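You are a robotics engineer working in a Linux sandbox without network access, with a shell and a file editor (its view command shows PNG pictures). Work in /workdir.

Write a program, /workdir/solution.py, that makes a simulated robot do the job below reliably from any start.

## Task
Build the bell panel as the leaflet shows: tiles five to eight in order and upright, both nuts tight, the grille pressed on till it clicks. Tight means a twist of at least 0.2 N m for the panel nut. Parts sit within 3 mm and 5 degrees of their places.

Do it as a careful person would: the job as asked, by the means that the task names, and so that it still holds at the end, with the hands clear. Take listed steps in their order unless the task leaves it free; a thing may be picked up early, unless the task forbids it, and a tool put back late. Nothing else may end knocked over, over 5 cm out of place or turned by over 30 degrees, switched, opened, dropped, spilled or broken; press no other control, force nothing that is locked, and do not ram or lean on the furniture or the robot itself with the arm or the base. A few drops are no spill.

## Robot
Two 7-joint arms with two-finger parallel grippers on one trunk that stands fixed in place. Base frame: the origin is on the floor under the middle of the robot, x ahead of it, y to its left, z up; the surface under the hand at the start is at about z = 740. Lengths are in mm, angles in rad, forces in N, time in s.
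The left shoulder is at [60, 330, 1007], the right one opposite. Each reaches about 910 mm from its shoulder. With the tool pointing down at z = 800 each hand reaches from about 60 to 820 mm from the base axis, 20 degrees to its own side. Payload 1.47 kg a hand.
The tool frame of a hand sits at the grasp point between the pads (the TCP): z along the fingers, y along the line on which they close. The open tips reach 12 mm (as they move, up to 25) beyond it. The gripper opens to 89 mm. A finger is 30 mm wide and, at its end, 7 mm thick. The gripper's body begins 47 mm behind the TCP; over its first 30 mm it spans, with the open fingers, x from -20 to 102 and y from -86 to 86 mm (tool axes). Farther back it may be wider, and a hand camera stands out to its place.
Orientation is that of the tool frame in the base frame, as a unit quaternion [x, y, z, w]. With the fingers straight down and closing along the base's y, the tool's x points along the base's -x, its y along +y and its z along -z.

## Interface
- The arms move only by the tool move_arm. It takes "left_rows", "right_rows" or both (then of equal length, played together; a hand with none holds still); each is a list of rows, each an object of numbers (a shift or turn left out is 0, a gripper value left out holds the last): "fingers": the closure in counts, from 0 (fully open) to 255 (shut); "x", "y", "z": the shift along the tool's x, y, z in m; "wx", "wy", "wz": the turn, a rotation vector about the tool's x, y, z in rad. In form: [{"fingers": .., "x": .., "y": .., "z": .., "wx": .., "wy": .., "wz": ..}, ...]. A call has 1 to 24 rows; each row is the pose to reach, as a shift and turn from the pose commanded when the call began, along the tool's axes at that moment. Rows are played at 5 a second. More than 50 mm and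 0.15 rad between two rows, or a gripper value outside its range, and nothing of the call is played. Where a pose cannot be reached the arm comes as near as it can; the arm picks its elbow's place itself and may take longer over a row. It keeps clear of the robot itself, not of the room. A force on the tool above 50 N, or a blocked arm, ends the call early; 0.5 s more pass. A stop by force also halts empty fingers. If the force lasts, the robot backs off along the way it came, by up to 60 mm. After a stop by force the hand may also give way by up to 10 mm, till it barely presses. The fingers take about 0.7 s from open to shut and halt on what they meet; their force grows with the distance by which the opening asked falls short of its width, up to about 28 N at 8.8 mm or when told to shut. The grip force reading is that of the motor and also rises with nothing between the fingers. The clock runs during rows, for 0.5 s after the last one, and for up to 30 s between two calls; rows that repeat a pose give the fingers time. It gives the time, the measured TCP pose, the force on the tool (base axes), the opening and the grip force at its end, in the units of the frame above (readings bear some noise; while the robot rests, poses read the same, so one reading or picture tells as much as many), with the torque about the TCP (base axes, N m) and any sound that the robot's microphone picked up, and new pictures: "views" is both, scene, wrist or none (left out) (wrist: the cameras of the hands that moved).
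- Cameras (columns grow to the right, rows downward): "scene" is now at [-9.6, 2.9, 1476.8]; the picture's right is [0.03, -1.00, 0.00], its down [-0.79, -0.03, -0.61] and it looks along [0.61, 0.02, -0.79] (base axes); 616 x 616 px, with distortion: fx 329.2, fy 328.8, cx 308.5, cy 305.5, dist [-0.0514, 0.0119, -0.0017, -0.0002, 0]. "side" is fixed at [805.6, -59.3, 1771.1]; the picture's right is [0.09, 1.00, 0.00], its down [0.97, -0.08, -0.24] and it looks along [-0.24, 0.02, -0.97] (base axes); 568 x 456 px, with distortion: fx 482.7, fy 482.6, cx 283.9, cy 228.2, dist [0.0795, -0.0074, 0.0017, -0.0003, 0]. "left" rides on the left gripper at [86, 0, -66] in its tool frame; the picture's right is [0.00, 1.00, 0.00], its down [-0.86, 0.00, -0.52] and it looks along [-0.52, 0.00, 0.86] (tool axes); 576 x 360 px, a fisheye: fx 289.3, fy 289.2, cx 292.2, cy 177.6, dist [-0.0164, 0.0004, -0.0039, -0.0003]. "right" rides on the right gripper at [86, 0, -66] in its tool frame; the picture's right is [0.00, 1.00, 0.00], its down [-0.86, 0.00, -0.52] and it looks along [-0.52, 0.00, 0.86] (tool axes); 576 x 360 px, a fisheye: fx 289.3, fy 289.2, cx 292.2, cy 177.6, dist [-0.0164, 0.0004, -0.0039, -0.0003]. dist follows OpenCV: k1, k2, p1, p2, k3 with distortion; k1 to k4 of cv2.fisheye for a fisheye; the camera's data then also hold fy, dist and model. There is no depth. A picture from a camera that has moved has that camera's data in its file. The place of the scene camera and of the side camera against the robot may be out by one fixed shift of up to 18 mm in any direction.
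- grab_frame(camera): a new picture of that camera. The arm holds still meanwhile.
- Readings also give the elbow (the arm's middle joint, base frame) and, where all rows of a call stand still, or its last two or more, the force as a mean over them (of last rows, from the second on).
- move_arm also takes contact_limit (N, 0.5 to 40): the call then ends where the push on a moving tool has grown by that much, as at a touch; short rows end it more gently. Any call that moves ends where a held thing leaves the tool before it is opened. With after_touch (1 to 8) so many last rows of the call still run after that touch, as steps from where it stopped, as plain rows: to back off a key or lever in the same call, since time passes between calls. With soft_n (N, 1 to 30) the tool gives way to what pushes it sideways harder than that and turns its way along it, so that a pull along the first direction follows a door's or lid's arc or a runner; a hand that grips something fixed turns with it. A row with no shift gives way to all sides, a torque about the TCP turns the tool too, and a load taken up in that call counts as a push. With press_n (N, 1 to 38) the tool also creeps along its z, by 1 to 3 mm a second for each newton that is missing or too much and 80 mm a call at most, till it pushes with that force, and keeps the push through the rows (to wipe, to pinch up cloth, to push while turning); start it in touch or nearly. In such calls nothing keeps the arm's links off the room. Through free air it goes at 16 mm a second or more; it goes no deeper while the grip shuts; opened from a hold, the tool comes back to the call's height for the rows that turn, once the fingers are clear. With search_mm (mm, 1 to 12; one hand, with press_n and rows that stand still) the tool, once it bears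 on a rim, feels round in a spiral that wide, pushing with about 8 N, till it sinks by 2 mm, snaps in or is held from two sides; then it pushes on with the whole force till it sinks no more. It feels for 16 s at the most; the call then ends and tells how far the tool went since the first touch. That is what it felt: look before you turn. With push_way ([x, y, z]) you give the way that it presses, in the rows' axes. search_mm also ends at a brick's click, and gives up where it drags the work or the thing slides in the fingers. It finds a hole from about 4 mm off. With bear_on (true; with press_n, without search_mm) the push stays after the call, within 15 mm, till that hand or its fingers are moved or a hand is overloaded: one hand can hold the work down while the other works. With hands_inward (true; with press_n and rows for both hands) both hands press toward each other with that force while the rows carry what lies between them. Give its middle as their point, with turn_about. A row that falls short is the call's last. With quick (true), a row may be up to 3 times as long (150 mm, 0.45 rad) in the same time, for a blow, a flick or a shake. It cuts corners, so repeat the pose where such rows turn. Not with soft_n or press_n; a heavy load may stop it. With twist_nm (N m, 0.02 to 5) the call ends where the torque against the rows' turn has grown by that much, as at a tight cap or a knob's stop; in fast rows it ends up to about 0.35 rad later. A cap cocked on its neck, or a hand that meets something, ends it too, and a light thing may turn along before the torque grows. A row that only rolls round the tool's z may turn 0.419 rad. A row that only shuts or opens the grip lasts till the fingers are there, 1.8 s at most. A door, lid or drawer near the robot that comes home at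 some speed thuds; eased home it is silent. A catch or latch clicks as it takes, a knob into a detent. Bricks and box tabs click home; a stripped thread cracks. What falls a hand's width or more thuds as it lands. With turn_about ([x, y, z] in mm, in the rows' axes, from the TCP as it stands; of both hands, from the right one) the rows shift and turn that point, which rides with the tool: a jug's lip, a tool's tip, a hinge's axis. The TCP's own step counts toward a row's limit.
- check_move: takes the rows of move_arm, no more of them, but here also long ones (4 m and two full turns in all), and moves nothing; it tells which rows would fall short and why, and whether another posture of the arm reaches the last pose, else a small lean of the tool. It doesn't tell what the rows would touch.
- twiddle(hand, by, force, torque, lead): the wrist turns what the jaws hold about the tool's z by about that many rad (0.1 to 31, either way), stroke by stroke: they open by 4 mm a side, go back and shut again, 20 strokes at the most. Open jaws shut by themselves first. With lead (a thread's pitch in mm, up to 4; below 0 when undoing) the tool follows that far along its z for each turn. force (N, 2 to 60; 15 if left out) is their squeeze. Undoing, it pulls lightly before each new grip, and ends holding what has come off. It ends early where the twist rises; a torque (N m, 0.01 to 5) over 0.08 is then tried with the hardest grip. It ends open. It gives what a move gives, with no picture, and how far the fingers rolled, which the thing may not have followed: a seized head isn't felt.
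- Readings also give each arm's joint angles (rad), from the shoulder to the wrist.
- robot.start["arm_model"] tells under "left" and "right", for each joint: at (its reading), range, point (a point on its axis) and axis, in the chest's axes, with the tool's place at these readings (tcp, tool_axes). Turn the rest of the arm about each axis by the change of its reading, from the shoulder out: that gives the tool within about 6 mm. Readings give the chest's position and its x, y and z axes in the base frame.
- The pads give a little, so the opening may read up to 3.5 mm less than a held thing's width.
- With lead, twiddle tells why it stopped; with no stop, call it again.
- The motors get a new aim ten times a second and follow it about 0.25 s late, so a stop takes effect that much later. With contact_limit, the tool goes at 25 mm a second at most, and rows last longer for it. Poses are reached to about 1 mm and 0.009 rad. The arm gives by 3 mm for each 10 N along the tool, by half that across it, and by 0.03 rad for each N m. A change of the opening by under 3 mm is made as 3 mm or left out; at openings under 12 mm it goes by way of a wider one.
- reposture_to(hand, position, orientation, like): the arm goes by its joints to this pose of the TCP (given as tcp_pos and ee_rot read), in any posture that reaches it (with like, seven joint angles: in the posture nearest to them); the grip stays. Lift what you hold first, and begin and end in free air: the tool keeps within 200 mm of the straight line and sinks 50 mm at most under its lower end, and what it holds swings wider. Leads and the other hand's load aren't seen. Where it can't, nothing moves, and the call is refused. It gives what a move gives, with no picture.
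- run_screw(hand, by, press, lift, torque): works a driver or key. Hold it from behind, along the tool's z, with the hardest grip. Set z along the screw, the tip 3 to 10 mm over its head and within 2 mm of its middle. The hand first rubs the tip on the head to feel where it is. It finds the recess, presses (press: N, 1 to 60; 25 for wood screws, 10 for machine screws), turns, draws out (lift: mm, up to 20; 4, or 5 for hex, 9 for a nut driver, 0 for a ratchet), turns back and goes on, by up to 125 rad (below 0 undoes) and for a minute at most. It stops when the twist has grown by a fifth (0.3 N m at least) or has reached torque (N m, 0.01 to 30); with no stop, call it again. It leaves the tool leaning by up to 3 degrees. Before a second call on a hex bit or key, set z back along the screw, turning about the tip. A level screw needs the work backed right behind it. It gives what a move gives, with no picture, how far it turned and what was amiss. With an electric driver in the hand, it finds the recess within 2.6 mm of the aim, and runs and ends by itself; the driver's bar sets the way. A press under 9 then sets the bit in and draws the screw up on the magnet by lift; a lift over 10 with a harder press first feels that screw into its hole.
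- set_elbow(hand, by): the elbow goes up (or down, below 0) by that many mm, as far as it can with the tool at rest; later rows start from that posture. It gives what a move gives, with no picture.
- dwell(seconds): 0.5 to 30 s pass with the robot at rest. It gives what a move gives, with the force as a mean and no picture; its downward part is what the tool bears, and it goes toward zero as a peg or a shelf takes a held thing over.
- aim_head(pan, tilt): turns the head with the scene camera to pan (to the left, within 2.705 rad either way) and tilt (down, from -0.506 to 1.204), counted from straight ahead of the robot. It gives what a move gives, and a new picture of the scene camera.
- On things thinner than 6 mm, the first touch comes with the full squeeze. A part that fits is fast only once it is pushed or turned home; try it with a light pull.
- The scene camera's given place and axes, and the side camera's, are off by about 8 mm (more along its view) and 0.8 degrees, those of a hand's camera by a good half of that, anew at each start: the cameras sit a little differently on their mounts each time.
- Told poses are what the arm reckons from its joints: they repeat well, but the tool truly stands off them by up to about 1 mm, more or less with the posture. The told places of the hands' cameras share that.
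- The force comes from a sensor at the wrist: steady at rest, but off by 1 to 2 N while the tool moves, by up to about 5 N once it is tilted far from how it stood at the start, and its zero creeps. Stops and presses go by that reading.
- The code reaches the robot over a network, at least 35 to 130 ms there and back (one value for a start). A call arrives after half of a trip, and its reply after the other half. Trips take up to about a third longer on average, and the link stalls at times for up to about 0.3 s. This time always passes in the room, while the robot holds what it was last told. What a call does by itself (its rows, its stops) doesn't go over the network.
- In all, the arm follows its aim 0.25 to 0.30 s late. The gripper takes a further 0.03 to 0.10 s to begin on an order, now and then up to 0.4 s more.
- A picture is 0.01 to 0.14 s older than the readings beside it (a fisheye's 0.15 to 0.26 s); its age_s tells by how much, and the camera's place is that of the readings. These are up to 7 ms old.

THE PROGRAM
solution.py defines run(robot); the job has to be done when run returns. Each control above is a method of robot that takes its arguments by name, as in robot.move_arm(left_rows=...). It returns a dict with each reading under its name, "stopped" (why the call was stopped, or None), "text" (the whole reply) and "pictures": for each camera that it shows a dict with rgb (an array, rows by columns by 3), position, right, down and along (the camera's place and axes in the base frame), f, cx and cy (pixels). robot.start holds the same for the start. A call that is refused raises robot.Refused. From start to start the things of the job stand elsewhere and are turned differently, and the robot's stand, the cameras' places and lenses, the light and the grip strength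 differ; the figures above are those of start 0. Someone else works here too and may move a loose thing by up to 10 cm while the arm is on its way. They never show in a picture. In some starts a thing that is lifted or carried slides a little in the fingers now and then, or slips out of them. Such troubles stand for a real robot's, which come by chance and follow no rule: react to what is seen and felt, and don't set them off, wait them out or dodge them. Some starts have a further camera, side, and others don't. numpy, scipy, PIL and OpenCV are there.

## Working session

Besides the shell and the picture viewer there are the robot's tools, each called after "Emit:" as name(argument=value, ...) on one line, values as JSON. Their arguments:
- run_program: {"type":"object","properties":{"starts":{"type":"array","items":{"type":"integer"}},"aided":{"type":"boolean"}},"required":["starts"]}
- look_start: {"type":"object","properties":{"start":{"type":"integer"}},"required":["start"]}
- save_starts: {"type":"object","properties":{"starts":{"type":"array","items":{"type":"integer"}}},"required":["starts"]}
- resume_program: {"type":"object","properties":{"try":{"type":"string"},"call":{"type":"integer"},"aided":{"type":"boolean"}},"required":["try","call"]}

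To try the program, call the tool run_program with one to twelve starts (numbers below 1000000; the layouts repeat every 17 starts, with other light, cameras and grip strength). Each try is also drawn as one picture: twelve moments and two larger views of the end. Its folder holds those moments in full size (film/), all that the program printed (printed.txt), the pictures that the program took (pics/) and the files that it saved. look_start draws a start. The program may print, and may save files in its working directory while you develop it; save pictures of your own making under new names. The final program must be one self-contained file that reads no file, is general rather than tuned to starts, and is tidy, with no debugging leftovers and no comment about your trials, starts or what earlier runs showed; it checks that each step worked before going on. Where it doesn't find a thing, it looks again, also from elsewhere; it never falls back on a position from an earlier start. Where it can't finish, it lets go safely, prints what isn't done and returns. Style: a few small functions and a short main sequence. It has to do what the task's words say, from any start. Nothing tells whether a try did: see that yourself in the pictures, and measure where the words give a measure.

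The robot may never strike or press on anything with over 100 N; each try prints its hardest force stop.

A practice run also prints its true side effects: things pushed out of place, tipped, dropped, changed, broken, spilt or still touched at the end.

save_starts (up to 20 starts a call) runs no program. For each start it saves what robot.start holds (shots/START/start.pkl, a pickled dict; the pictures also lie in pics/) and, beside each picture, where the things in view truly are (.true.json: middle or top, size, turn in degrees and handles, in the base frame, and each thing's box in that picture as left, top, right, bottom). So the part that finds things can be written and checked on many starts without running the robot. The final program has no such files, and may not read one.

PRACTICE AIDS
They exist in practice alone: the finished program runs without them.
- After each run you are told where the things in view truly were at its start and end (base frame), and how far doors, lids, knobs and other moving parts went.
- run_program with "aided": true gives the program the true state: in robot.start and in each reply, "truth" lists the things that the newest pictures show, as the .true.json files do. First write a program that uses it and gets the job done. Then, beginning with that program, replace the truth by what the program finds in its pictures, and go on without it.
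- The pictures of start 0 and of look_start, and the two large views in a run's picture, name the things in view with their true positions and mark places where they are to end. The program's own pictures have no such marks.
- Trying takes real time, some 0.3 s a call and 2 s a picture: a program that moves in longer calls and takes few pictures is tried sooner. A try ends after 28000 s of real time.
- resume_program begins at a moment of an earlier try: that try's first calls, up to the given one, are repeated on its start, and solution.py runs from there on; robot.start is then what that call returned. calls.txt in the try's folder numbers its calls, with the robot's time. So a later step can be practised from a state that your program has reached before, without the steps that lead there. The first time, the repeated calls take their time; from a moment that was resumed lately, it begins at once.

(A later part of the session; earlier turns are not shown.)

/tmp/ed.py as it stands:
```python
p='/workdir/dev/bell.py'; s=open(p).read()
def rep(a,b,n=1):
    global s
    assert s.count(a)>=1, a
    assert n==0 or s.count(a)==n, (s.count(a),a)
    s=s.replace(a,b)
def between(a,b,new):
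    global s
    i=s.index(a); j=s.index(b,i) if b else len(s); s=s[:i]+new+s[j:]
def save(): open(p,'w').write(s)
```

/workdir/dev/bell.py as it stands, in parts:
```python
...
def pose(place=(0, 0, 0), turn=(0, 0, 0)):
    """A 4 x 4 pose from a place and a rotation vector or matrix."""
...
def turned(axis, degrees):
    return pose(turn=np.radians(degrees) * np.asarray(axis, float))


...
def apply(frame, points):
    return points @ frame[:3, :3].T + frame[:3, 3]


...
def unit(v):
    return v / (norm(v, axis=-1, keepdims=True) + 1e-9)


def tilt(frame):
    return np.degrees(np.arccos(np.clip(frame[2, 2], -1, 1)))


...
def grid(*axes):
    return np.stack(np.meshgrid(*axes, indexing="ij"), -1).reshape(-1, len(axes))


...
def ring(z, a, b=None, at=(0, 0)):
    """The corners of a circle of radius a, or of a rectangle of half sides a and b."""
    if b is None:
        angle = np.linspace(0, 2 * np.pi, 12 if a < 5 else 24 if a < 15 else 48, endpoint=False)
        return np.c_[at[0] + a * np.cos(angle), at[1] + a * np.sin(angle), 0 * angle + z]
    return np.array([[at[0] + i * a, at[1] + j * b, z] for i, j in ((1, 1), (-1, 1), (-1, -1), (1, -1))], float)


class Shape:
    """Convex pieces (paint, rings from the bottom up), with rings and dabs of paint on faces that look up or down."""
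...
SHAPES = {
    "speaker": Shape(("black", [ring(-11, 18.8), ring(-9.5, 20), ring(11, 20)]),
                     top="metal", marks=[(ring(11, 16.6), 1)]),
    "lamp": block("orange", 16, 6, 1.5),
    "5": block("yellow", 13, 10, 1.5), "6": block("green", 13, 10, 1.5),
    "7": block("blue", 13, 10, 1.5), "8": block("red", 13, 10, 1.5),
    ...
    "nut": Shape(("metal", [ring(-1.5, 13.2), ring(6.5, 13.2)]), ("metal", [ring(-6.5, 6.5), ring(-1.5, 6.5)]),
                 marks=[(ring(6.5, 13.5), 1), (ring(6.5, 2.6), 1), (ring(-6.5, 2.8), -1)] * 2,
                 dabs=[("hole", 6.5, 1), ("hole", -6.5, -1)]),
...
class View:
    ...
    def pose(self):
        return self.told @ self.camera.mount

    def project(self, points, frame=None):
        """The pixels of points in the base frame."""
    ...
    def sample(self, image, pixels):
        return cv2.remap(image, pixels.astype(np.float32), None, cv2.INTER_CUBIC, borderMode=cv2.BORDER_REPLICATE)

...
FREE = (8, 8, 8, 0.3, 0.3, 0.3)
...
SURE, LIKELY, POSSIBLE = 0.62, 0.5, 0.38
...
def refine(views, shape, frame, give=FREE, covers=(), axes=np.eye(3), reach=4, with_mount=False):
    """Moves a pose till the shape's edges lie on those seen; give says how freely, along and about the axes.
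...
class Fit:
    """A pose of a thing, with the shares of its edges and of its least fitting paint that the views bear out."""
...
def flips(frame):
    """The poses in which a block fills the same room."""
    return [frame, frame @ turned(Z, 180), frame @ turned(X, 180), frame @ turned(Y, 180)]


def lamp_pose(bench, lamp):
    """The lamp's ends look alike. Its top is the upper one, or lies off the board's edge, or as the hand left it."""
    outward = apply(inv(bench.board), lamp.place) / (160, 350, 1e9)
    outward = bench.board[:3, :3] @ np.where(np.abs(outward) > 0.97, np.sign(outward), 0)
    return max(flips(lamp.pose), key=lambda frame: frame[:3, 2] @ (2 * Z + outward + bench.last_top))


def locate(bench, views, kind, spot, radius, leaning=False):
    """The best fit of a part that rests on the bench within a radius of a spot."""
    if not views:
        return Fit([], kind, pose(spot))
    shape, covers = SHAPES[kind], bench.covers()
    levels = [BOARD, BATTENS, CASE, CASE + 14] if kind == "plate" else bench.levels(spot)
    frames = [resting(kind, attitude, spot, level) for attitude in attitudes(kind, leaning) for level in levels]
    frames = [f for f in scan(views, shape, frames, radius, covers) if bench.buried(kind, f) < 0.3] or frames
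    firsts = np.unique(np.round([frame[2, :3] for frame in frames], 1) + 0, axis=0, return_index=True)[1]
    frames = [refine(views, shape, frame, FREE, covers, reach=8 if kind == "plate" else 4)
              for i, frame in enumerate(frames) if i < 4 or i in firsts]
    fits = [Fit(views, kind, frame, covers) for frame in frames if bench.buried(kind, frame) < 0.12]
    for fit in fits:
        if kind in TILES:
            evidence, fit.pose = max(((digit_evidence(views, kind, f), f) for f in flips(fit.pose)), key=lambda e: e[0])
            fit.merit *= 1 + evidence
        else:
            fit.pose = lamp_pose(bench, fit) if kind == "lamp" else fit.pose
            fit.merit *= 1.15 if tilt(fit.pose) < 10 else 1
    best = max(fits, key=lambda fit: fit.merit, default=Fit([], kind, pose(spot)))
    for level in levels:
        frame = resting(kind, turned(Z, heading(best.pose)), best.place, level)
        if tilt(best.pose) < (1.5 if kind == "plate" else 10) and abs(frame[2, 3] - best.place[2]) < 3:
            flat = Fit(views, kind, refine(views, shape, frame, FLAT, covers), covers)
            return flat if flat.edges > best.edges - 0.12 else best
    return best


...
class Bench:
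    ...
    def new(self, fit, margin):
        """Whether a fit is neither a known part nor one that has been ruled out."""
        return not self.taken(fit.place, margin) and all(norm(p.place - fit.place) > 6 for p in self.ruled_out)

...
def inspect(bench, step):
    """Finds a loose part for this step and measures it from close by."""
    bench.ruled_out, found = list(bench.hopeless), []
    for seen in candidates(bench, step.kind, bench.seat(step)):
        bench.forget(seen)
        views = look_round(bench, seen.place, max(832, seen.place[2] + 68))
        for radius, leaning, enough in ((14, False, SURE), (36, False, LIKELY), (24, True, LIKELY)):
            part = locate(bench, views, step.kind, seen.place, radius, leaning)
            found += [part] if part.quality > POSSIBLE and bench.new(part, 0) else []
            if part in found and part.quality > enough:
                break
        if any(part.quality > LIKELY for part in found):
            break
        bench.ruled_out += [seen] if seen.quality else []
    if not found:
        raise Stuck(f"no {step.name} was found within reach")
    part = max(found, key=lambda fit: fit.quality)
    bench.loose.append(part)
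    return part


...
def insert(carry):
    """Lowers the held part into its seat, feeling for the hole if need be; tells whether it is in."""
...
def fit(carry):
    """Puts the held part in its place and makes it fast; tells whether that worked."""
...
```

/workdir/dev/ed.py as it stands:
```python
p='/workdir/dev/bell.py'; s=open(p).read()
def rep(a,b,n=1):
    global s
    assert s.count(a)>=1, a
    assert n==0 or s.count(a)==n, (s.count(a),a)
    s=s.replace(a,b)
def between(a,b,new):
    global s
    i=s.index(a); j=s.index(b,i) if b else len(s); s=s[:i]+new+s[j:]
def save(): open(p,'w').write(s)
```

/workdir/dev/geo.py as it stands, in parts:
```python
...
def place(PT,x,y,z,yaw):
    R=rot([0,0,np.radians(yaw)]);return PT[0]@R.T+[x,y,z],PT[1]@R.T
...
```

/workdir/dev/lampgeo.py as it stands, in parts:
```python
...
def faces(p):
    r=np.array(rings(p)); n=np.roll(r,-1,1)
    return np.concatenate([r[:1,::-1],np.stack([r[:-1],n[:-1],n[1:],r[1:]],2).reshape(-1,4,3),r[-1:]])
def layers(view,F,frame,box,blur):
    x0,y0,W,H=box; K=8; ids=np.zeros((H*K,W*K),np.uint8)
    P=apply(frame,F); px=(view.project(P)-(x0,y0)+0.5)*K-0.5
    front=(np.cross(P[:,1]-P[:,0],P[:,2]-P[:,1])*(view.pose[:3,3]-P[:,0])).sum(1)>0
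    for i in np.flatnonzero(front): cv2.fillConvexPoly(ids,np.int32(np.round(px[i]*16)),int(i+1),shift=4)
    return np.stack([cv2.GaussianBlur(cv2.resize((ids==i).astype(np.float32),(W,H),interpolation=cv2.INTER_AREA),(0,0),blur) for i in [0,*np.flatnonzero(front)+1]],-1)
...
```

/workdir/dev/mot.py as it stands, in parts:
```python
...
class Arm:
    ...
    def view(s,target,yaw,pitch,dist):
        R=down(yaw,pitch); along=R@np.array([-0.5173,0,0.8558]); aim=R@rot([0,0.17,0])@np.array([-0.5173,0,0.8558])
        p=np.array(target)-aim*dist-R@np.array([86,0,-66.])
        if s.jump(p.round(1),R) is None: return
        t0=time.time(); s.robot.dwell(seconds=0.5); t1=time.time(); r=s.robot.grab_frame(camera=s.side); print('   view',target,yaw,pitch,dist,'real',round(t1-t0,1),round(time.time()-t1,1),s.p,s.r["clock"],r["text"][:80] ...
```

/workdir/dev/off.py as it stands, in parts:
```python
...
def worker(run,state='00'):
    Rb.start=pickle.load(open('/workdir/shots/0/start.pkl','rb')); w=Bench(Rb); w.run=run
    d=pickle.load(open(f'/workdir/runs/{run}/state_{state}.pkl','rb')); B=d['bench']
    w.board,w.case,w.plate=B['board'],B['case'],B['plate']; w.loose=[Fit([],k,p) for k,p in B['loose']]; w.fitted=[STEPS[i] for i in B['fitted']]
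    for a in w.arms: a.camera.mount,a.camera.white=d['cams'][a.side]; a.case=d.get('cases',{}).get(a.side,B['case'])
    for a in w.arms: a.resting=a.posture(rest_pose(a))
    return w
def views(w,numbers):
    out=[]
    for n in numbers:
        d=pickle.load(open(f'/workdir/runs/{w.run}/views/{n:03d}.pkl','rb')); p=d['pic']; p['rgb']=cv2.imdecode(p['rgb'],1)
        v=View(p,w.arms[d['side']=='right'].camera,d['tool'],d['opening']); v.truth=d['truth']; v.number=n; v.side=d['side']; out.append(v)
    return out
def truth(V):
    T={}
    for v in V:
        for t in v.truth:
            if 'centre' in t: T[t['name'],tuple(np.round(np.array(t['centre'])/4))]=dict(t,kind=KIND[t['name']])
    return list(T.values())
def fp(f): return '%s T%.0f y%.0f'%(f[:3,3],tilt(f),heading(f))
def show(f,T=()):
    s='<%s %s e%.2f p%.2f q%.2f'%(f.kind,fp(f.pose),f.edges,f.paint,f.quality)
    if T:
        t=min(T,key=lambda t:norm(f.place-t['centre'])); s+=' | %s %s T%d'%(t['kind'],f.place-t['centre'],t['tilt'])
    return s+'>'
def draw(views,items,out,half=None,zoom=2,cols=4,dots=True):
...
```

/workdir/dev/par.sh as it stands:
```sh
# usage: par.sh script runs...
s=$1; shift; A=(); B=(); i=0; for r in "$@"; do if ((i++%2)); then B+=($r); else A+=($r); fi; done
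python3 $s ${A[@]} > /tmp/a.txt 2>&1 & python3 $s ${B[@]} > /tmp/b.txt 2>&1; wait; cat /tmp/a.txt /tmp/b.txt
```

View /tmp/n.png

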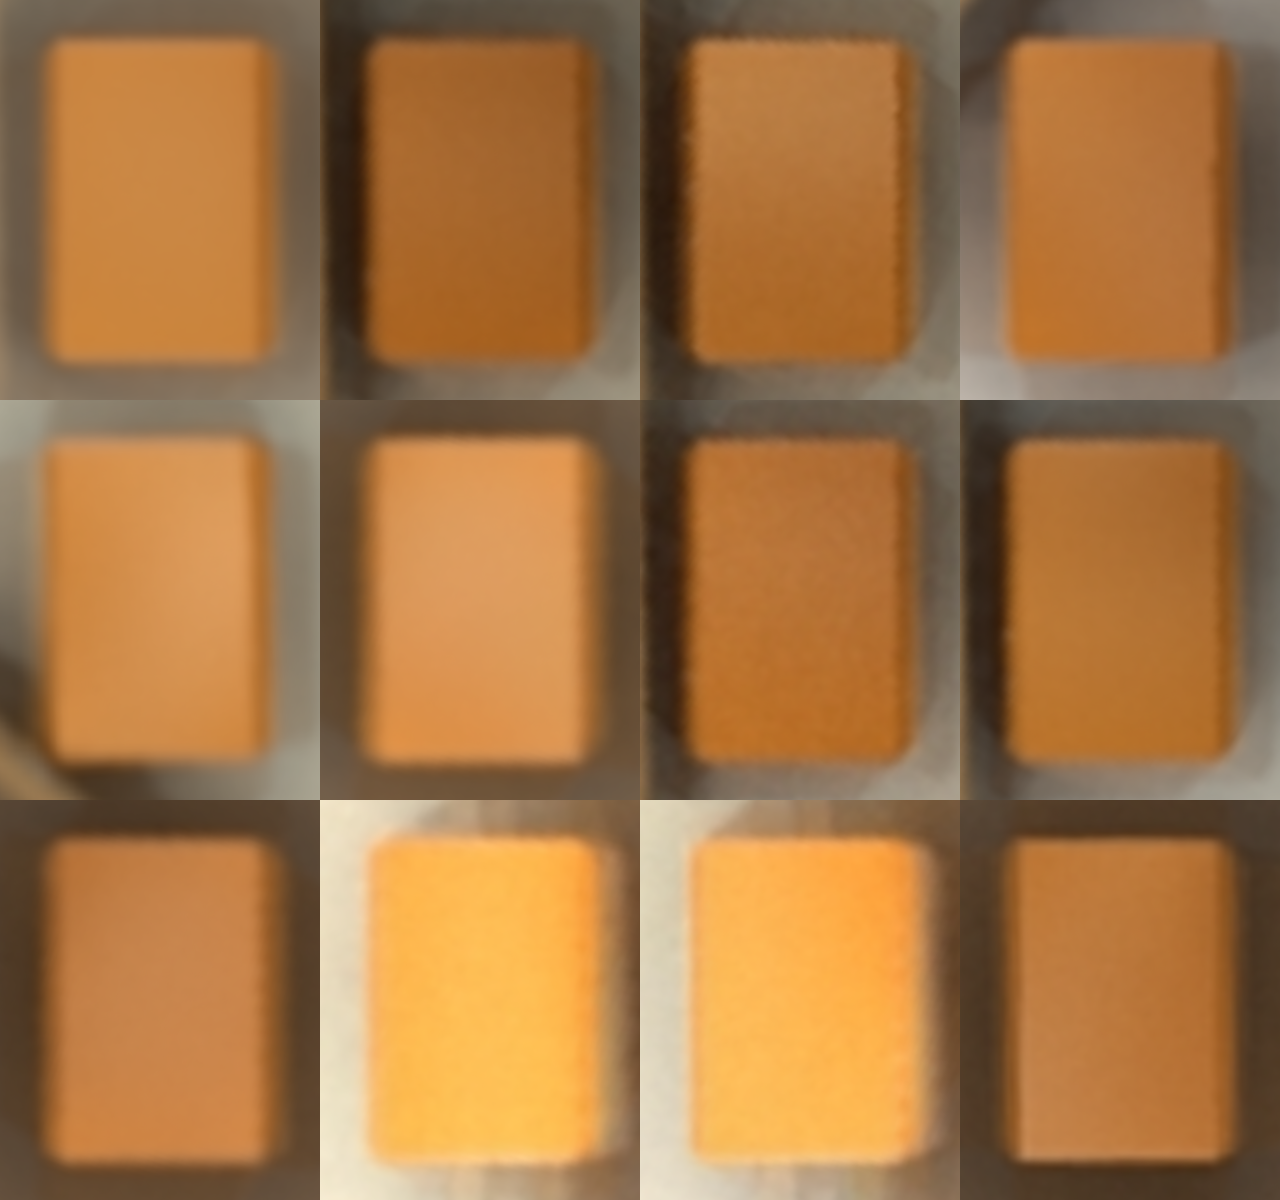

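```bash
cd /workdir && cat > /tmp/l2.py <<'E'
import sys; sys.path.insert(0,'/workdir/dev')
from lampgeo import *
def profiles(V,f):
    for v in V:
        for up in (-1,1):
            facing=unit(v.pose[:3,3]-f[:3,3])@f[:3,1]*up
            if facing>0.3:
                face=apply(f,grid(np.arange(-13,13.1,.5),[6*up],np.arange(-14,14.1,.25))).reshape(53,113,3)
                yield facing,np.log(v.sample(v.picture['rgb'],v.project(face)).mean(0)+20).astype(np.float32)
z=np.arange(-14,14.1,.25)
def ev1(V,f):
    t=0
    for w,p in profiles(V,f):
        d=cv2.morphologyEx(p[None],cv2.MORPH_BLACKHAT,np.ones((1,9)))[0].mean(1)
        t+=d[(z>8.5)&(z<10.8)].max()-d[(-z>8.5)&(-z<10.8)].max()
    return t*100
def ev2(V,f):
    # where the flat face ends, on either side
    t=[]
    for w,p in profiles(V,f):
        g=norm(p[2:]-p[:-2],axis=1); zz=z[1:-1]
        e=[np.abs(zz[(s*zz>7)&((g>0.03)|(s*zz>12))]).min() for s in (1,-1)]; t.append(e[1]-e[0])
    return np.array(t)
def ev3(V,f):
    p=np.mean([p for w,p in profiles(V,f)],0); g=np.mean([norm(p[2:]-p[:-2],axis=1) for w,p in profiles(V,f)],0); zz=z[1:-1]
    return np.log(g[(zz>8.4)&(zz<9.6)].mean()/g[(-zz>8.4)&(-zz<9.6)].mean())
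for name,n,V,f,cov,T in D:
    if T!=90: continue
    out=''
    for g in (f,f@turned(X,180)):
        g=refine(V,SHAPES['lamp'],g,FREE,cov); F=Fit(V,'lamp',g,cov)
        if g[:3,2]@f[:3,2]<0: g=g@turned(X,180)
        out+=' | e%.2f %5.1f %s %5.2f'%(F.edges,ev1(V,g),ev2(V,g),ev3(V,g))
    print(name,n,out)
E
python3 /tmp/l2.py
```

```text
013_start21 32  | e0.81  25.3 [ 0.   -0.5   0.75  1.5 ]  0.47 | e0.80  24.8 [ 0.   -0.75  0.75  1.5 ]  0.27
015_start38 32  | e0.84  27.9 [ 0.25 -0.25  1.    1.5 ]  0.78 | e0.82  28.3 [ 0.   -0.5   0.75  1.  ]  0.19
015_start42 32  | e0.80  17.7 [1.   0.5  1.25 2.  ]  2.00 | e0.78  17.8 [1.  0.5 1.  2. ]  1.95
019_start62 32  | e0.76  17.3 [3.5  1.   1.75 0.75]  1.92 | e0.75  15.2 [3.25 0.5  1.5  0.75]  1.73
019_start62 36  | e0.69   1.6 [ 0.75  1.   -0.25  0.25]  0.36 | e0.70  -0.0 [ 0.75  1.   -0.25  0.5 ]  0.44
019_start72 32  | e0.81  24.6 [ 2.25  0.25 -0.25  0.25]  0.74 | e0.80  24.2 [ 2.    0.   -0.25 -0.25]  0.31
027_start1007 32  | e0.81  23.5 [ 1.5   0.75 -0.5   0.25]  0.69 | e0.80  22.8 [ 1.5  0.5 -0.5  0. ]  0.41
027_start1011 32  | e0.70  13.1 [0.25 0.25 0.5  0.75]  1.04 | e0.70  12.9 [0.25 0.5  0.5  0.75]  1.03
027_start1014 40  | e0.78  16.8 [2.25 0.75 1.25 0.25]  1.40 | e0.78  17.2 [2.5  0.75 1.25 0.25]  1.35
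027_start1014 44  | e0.73   2.6 [ 0.25  0.25 -0.25 -0.25] -0.07 | e0.73   1.1 [ 0.25  0.25 -0.25  0.  ]  0.13
027_start1019 48  | e0.73 -11.6 [-0.75  1.75  0.5  -2.  ] -0.05 | e0.72 -12.8 [-1.25  1.75  0.5  -2.25] -0.37
027_start1019 56  | e0.76 -18.1 [-0.25  0.    0.5  -1.25] -0.13 | e0.75 -19.4 [-0.5  -0.25  0.   -1.5 ] -0.48
027_start1019 60  | e0.88  14.6 [-0.5   0.75  0.5   2.  ]  0.44 | e0.88  15.0 [-0.75  0.25  0.25  2.  ]  0.32
```

```bash
cd /workdir && cat > /tmp/l3.py <<'E'
import sys; sys.path.insert(0,'/workdir/dev')
from lampgeo import *
from scipy.optimize import least_squares
def boxes(V,f):
    out=[]
    for v in V:
        px=v.project(apply(f,SHAPES['lamp'].corners)); lo=np.floor(px.min(0)-5).astype(int); hi=np.ceil(px.max(0)+5).astype(int); out.append((*lo,*(hi-lo)))
    return out
def resid(V,B,F,f,M=None,blur=0.6):
    R=[]
    for i,(v,box) in enumerate(zip(V,B)):
        L=layers(v,F,f,box,blur); x0,y0,W,H=box; I=v.picture['rgb'][y0:y0+H,x0:x0+W].astype(np.float32)
        if len(M)<=i:
            bg=(L[...,0]>0.999).astype(np.float32); bg=cv2.erode(bg,np.ones((3,3)))
            back=cv2.GaussianBlur(I*bg[...,None],(0,0),1.5)/(cv2.GaussianBlur(bg,(0,0),1.5)[...,None]+1e-9)
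            M.append((L[...,0]<0.98,back))
        m,back=M[i]; yy,xx=np.indices((H,W)); A=L[m][:,1:]; A=np.hstack([A,A*(xx[m,None]/W-.5),A*(yy[m,None]/H-.5)])
        T=(I-L[...,:1]*back)[m]; mean=I[m].mean(0); T=T-(1-L[m][:,:1])*mean
        c=np.linalg.solve(A.T@A+0.1*np.eye(A.shape[1]),A.T@T); R.append((T-A@c).ravel())
    return np.concatenate(R)
def mv(f,d): return f@pose(d[:3],d[3:]/15)
def fitpose(V,B,F,f,M,it=4):
    for _ in range(it):
        r=resid(V,B,F,f,M); J=np.array([(resid(V,B,F,mv(f,e*.25),M)-resid(V,B,F,mv(f,-e*.25),M))/.5 for e in np.eye(6)]).T
        f=mv(f,np.clip(-1.3*np.linalg.lstsq(J,r,rcond=None)[0],-.6,.6))
    return f,resid(V,B,F,f,M)
p=np.array([16,6,1.2,1.2,9.5,11.5,1.5])
S=[[name,n,V,boxes(V,f),f,[],T] for name,n,V,f,cov,T in D if T==90 or '1019' in name or '1011' in name]
for it in range(4):
    H=0;g=0
    for s in S:
        name,n,V,B,f,M,T=s; f,r=fitpose(V,B,faces(p),f,M,2); s[4]=f
        J=np.array([(resid(V,B,faces(p+e*.2),f,M)-resid(V,B,faces(p-e*.2),f,M))/.4 for e in np.eye(7)]).T
        K=np.array([(resid(V,B,faces(p),mv(f,e*.25),M)-resid(V,B,faces(p),mv(f,-e*.25),M))/.5 for e in np.eye(6)]).T
        J-=K@np.linalg.lstsq(K,J,rcond=None)[0]; H=H+J.T@J/r.var(); g=g+J.T@r/r.var()
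    p=p-np.clip(1.3*np.linalg.solve(H,g),-.4,.4); print(p,flush=True)
for name,n,V,B,f,M,T in S:
    f,r=fitpose(V,B,faces(p),f,M); g,q=fitpose(V,B,faces(p),f@pose((0,0,p[5]-11.5))@turned(X,180),M,6)
    print(name,n,T,'right %.2f wrong %.2f ratio %.3f'%(r.std(),q.std(),q.var()/r.var()),fp(f),flush=True)
E
time python3 /tmp/l3.py
```

```text
[16.04  6.1   1.6   1.19  9.67 11.81  1.6 ]
[16.05  6.13  1.76  1.2   9.66 11.84  1.62]
[16.05  6.13  1.77  1.2   9.64 11.84  1.62]
[16.05  6.13  1.77  1.2   9.64 11.83  1.62]
013_start21 32 90 right 5.95 wrong 6.20 ratio 1.084 [ 461.89 -414.33  746.06] T92 y1
015_start38 32 90 right 5.73 wrong 6.09 ratio 1.127 [ 461.42 -415.23  745.99] T90 y1
015_start42 32 90 right 6.32 wrong 6.67 ratio 1.116 [ 620.9  -322.57  746.15] T90 y-40
019_start62 32 90 right 7.41 wrong 7.72 ratio 1.087 [ 552.27 -319.26  745.79] T91 y49
019_start62 36 90 right 6.94 wrong 7.19 ratio 1.074 [ 500.03 -136.07  758.06] T91 y49
019_start72 32 90 right 6.59 wrong 6.92 ratio 1.102 [ 460.85 -415.32  746.12] T91 y1
027_start1007 32 90 right 6.08 wrong 6.51 ratio 1.146 [ 462.   -415.72  746.03] T91 y1
027_start1011 32 90 right 8.05 wrong 8.29 ratio 1.061 [ 620.38 -324.27  746.22] T90 y-40
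027_start1011 36 0 right 5.89 wrong 6.61 ratio 1.261 [ 460.66 -166.14  764.14] T1 y2
027_start1014 40 90 right 6.26 wrong 6.48 ratio 1.072 [ 552.25 -320.07  746.3 ] T90 y49
027_start1014 44 90 right 5.81 wrong 6.05 ratio 1.084 [ 499.18 -136.2   758.45] T90 y50
027_start1019 40 0 right 7.87 wrong 8.45 ratio 1.152 [ 654.02 -253.95  763.42] T1 y163
027_start1019 48 90 right 8.42 wrong 9.29 ratio 1.218 [736.39 -17.4  757.85] T90 y89
027_start1019 56 90 right 7.07 wrong 7.52 ratio 1.132 [736.37 -17.35 758.  ] T90 y89
027_start1019 60 90 right 5.57 wrong 6.06 ratio 1.183 [641.15 185.66 758.35] T90 y120
027_start1019 64 180 right 5.45 wrong 5.71 ratio 1.097 [670.09 217.04 763.84] T180 y0
real	0m58.189s
user	0m57.126s
sys	0m0.806s
```

```bash
cd /workdir && cat > /tmp/l4.py <<'E'
import sys; sys.path.insert(0,'/workdir/dev')
from lampgeo import *
from scipy.optimize import least_squares
G=eval(sys.argv[1])
LAMP=Shape(("orange",[ring(-G[0],14.8,4.8),ring(-G[1],16,6),ring(G[2],16,6),ring(G[0],16-G[3],6-G[3])]))

def mismatch(view, shape, frame, corner, size=88):
    """How a square of the view differs from a drawing of a convex shape whose faces are each evenly shaded."""
    pixels = np.int32(8 * (view.project(apply(frame, shape.corners)) - corner + 0.5))
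    planes = [p for p in shape.solids[0] if p[:3] @ apply(inv(frame), view.pose[:3, 3]) > p[3]]
    drawing = np.zeros((8 * size, 8 * size), np.uint8)
    for i, plane in enumerate(planes):
        cv2.fillConvexPoly(drawing, cv2.convexHull(pixels[shape.corners @ plane[:3] > plane[3] - 0.1]), i + 1)
    faces = [cv2.resize(np.uint8(drawing == i + 1) * 255, (size, size), interpolation=cv2.INTER_AREA) for i in range(len(planes))]
    faces = cv2.GaussianBlur(np.dstack(faces) / 255, (0, 0), 0.6)
    seen = cv2.getRectSubPix(view.picture["rgb"], (size, size), (corner + (size - 1) / 2).tolist()).astype(float)
    cover = faces.sum(2, keepdims=True)
    clear = np.exp(-30 * cv2.blur(cover, (3, 3)))[..., None] * np.ones(3)
    ground = cv2.GaussianBlur(seen * clear, (0, 0), 1.5) / cv2.GaussianBlur(clear, (0, 0), 1.5)
    own = (seen - (1 - cover) * ground).reshape(-1, 3)
    own -= cover.reshape(-1, 1) * own.sum(0) / cover.sum()
    basis = np.hstack([faces.reshape(size * size, -1) * slope[:, None] for slope in grid([1], *[np.linspace(-0.5, 0.5, size)] * 2).T])
    rest = own - basis @ np.linalg.solve(basis.T @ basis + 0.1 * np.eye(basis.shape[1]), basis.T @ own)
    return (rest * (1 - clear).reshape(-1, 3)).ravel()

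def misfit(views, frame):
    corners = [np.round(view.project(frame[:3, 3])) - 44 for view in views]
    def gaps(change):
        return np.concatenate([mismatch(v, LAMP, frame @ pose(change[:3], change[3:] / 15), c) for v, c in zip(views, corners)])
    change = np.zeros(6)
    for _ in range(4):
        rates = np.array([gaps(change + probe / 4) - gaps(change - probe / 4) for probe in np.eye(6)]).T * 2
        change -= np.clip(1.3*np.linalg.lstsq(rates, gaps(change), rcond=None)[0], -0.6, 0.6)
    return np.log(gaps(change).var())
out={0:[],90:[],180:[]}; t0=time.time()
for name,n,V,f,cov,T in D:
    out[T].append(round(100*(misfit(V,f@turned(X,180))-misfit(V,f))))
print(G,out,(time.time()-t0)/len(D))
E
python3 /tmp/l4.py "(11.65,9.9,9.45,1.6)" > /tmp/a.txt 2>&1 & python3 /tmp/l4.py "(11.5,10,9.5,1.5)" > /tmp/b.txt 2>&1; wait; cat /tmp/a.txt /tmp/b.txt
```

```text
(11.65, 9.9, 9.45, 1.6) {0: [13, 17, 8, 7, 12, 10, 3, 7, 16, 15, 6, 9, 15, 11, 5, 18, 8, 15, 0, 5, 8, 32, 9, 5, 11, 11, 16, 18, 6, 9], 90: [12, 15, 12, 8, 7, 12, 14, 5, 6, 9, 23, 13, 19], 180: [20]} 1.6268083398992366
(11.5, 10, 9.5, 1.5) {0: [13, 18, 13, 10, 14, 16, 7, 21, 22, 15, 14, 21, 20, 28, 6, 29, 9, 13, 4, 14, 9, 37, 12, 7, 22, 19, 18, 31, 9, 9], 90: [7, 12, 13, 5, 9, 8, 10, 7, 8, 11, 27, 19, 20], 180: [12]} 1.616021833636544
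```

```bash
cd /workdir && python3 - <<'E'
exec(open('/workdir/dev/ed.py').read())
between('def lamp_pose(bench, lamp):','def locate(','''def unexplained(view, shape, frame, corner, size=88):
    """What is left of a square of the view after taking away a convex shape whose faces are smoothly shaded."""
    pixels = np.int32(8 * (view.project(apply(frame, shape.corners)) - corner + 0.5))
    planes = [plane for plane in shape.solids[0] if plane[:3] @ apply(inv(frame), view.pose[:3, 3]) > plane[3]]
    drawing = np.full((8 * size, 8 * size), 255, np.uint8)
    for i, plane in enumerate(planes):
        cv2.fillConvexPoly(drawing, cv2.convexHull(pixels[shape.corners @ plane[:3] > plane[3] - 0.1]), i)
    faces = [cv2.resize(255 * np.uint8(drawing == i), (size, size), interpolation=cv2.INTER_AREA)
             for i in range(len(planes))]
    faces = cv2.GaussianBlur(np.dstack(faces) / 255, (0, 0), 0.6)
    seen = cv2.getRectSubPix(view.picture["rgb"], (size, size), (corner + (size - 1) / 2).tolist())
    cover = faces.sum(2, keepdims=True) * np.ones(3)
    clear = np.exp(-30 * cv2.blur(cover, (3, 3)))
    own = seen - (1 - cover) * cv2.GaussianBlur(seen * clear, (0, 0), 1.5) / cv2.GaussianBlur(clear, (0, 0), 1.5)
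    own = (own - cover * own.sum((0, 1)) / cover.sum((0, 1))).reshape(-1, 3)
    slopes = grid([1], *[np.linspace(-0.5, 0.5, size)] * 2)
    basis = np.hstack([faces.reshape(size * size, -1) * slope[:, None] for slope in slopes.T])
    shades = np.linalg.solve(basis.T @ basis + 0.1 * np.eye(basis.shape[1]), basis.T @ own)
    return (own - basis @ shades).ravel() * (1 - clear).ravel()


def shading_misfit(views, shape, frame):
    """How badly the faces of a convex shape explain the views, at the best pose close to this one."""
    corners = [np.round(view.project(frame[:3, 3])) - 44 for view in views]

    def gaps(change):
        moved = frame @ pose(change[:3], change[3:] / 15)
        return np.concatenate([unexplained(view, shape, moved, corner) for view, corner in zip(views, corners)])

    change = np.zeros(6)
    for _ in range(4):
        rates = 2 * np.array([gaps(change + probe) - gaps(change - probe) for probe in np.eye(6) / 4]).T
        change -= np.clip(1.3 * np.linalg.lstsq(rates, gaps(change), rcond=None)[0], -0.6, 0.6)
    return np.log(gaps(change).var() + 1e-6)


def lamp_pose(bench, views, lamp):
    """The lamp's top has the wider bevel. In doubt it is up, or off the board's edge, or as the hand left it."""
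    outward = apply(inv(bench.board), lamp.place) / (160, 350, 1e9)
    likely = Z + bench.board[:3, :3] @ np.where(np.abs(outward) > 0.97, np.sign(outward), 0) + bench.last_top
    return min(flips(lamp.pose)[::2], key=lambda f: shading_misfit(views, SHAPES["lamp"], f) - f[:3, 2] @ likely / 40)


''')
rep('''        else:
            fit.pose = lamp_pose(bench, fit) if kind == "lamp" else fit.pose
            fit.merit *= 1.15 if tilt(fit.pose) < 10 else 1
''','''        elif tilt(fit.pose) < 10 and np.abs(fit.place[2] + shape.corners[:, 2].min() - levels).min() < 3:
            fit.merit *= 1.15
''')
rep('''                 marks=[(ring(6.5, 13.5), 1), (ring(6.5, 2.6), 1), (ring(-6.5, 2.8), -1)] * 2,''',
'''                 marks=[(ring(6.5, 13.5), 1), (ring(6.5, 2.6), 1), (ring(-2, 13.5), -1), (ring(-6.5, 2.8), -1)] * 2,''')
rep('''        for radius, leaning, enough in ((14, False, SURE), (36, False, LIKELY), (24, True, LIKELY)):
            part = locate(bench, views, step.kind, seen.place, radius, leaning)
            found += [part] if part.quality > POSSIBLE and bench.new(part, 0) else []
            if part in found and part.quality > enough:
                break
''','''        for radius, leaning, enough in ((14, False, SURE), (36, False, LIKELY), (24, True, LIKELY)):
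            part = locate(bench, views, step.kind, seen.place, radius, leaning)
            if part.quality > POSSIBLE and bench.new(part, 0):
                part.pose = lamp_pose(bench, views, part) if step.kind == "lamp" else part.pose
                found.append(part)
                if part.quality > (SURE if bench.misses else enough):
                    break
''')
save()
E
cat > dev/e_hard.py <<'E'
import sys; sys.path.insert(0,'/workdir/dev')
from off import *
C=[('027_start1016','01','lamp',48),('027_start1016','03','6',68),('027_start1016','03','6',72),('027_start1016','03','6',200),('027_start1016','03','6',204),('027_start1016','03','6',220),('027_start1009','07','button',104),('027_start1014','11','nut',148),('027_start1007','12','nut',166),('027_start1007','12','nut',170),('027_start1007','12','nut',199)]
if __name__=='__main__':
  for i in map(int,sys.argv[1:]):
    run,st,k,n=C[i]; w=worker(run,st); V=views(w,range(n,n+4)); spot=V[0].tool[:3,3]*(1,1,0)+785*Z
    t=min([t for t in truth(V) if t['kind']==k],key=lambda t:norm(spot-t['centre']))
    for r,l in ((14,False),(24,True)):
        t0=time.time(); f=locate(w,V,k,spot,r,l); print(i,l,show(f,[t]),'m%.0f %.0fs'%(f.merit,time.time()-t0),flush=True)
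    draw(V,[(k,f.pose)],'/tmp/h%d.png'%i,half=45,zoom=2)
E
bash dev/par.sh dev/e_hard.py $(seq 0 10) | sort -n; python3 -c "
import cv2,numpy as np
I=[cv2.imread('/tmp/h%d.png'%i) for i in (0,1,2,3,5,6,7,8)]
cv2.imwrite('/tmp/n.png',np.hstack([np.vstack(I[:4]),np.vstack(I[4:])]))"
```

```text
0 False <lamp [505.2  95.7 787.5] T0 y90 e0.42 p0.86 q0.42 | lamp [ 1.2 -0.3 -0.5] T33> m13 1s
0 True <lamp [503.4  95.3 788.6] T35 y84 e0.81 p0.95 q0.81 | lamp [-0.6 -0.7  0.6] T33> m55 8s
1 False <6 [500.2 147.9 774.8] T103 y159 e0.53 p0.87 q0.53 | 6 [ -1.8  -5.1 -10.2] T48> m16 1s
1 True <6 [497.6 151.5 779.8] T27 y77 e0.49 p0.86 q0.49 | 6 [-4.4 -1.5 -5.2] T48> m17 8s
2 False <6 [502.9 152.  787.1] T178 y165 e0.40 p0.79 q0.40 | 6 [ 0.9 -0.   2.1] T57> m10 1s
2 True <6 [498.5 150.  779.9] T154 y137 e0.47 p0.85 q0.47 | 6 [-3.5 -2.  -5.1] T57> m14 9s
3 False <6 [502.6 157.4 777.3] T111 y156 e0.51 p0.80 q0.51 | 6 [-0.4  6.4 -7.7] T69> m15 1s
3 True <6 [502.9 150.4 779.5] T113 y41 e0.51 p0.85 q0.51 | 6 [-0.1 -0.6 -5.5] T69> m17 8s
4 False <6 [501.  150.6 786.9] T174 y58 e0.46 p0.75 q0.46 | 6 [-2.  -0.4  1.9] T71> m16 1s
4 True <6 [503.7 152.1 779.9] T110 y39 e0.53 p0.81 q0.53 | 6 [ 0.7  1.1 -5.1] T71> m18 9s
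5 False <6 [500.1 150.8 787.9] T175 y59 e0.46 p0.74 q0.46 | 6 [-2.9 -0.2  2.9] T72> m15 1s
5 True <6 [503.7 152.3 779.5] T110 y39 e0.55 p0.81 q0.55 | 6 [ 0.7  1.3 -5.5] T72> m18 7s
6 False <button [557.5 199.  789. ] T0 y7 e0.36 p0.75 q0.36 | button [-1.5 -2.   5. ] T36> m6 1s
6 True <button [558.7 200.4 783. ] T39 y-70 e0.53 p0.79 q0.53 | button [-0.3 -0.6 -1. ] T36> m23 5s
7 False <nut [589.2 192.2 765.3] T83 y-180 e0.50 p0.71 q0.50 | nut [ 0.2 -2.8  0.3] T70> m23 1s
7 True <nut [588.9 195.2 764.7] T71 y-179 e0.61 p0.64 q0.61 | nut [-0.1  0.2 -0.3] T70> m35 4s
8 False <nut [ 469.2 -171.8  786.9] T179 y1 e0.76 p0.79 q0.76 | nut [0.2 0.2 0.9] T180> m107 1s
8 True <nut [ 469.2 -171.8  786.9] T179 y1 e0.76 p0.79 q0.76 | nut [0.2 0.2 0.9] T180> m107 4s
9 False <nut [ 490.3 -267.6  758.9] T179 y-0 e0.79 p0.80 q0.79 | nut [ 0.3 -0.6  0.9] T180> m111 1s
9 True <nut [ 490.2 -267.6  758.9] T179 y-180 e0.79 p0.80 q0.79 | nut [ 0.2 -0.6  0.9] T180> m111 2s
10 False <nut [ 484.2 -172.6  787.2] T179 y-4 e0.66 p0.59 q0.65 | nut [1.2 0.4 1.2] T180> m71 1s
10 True <nut [ 484.2 -172.6  787.2] T179 y-4 e0.66 p0.59 q0.65 | nut [1.2 0.4 1.2] T180> m71 4s
```

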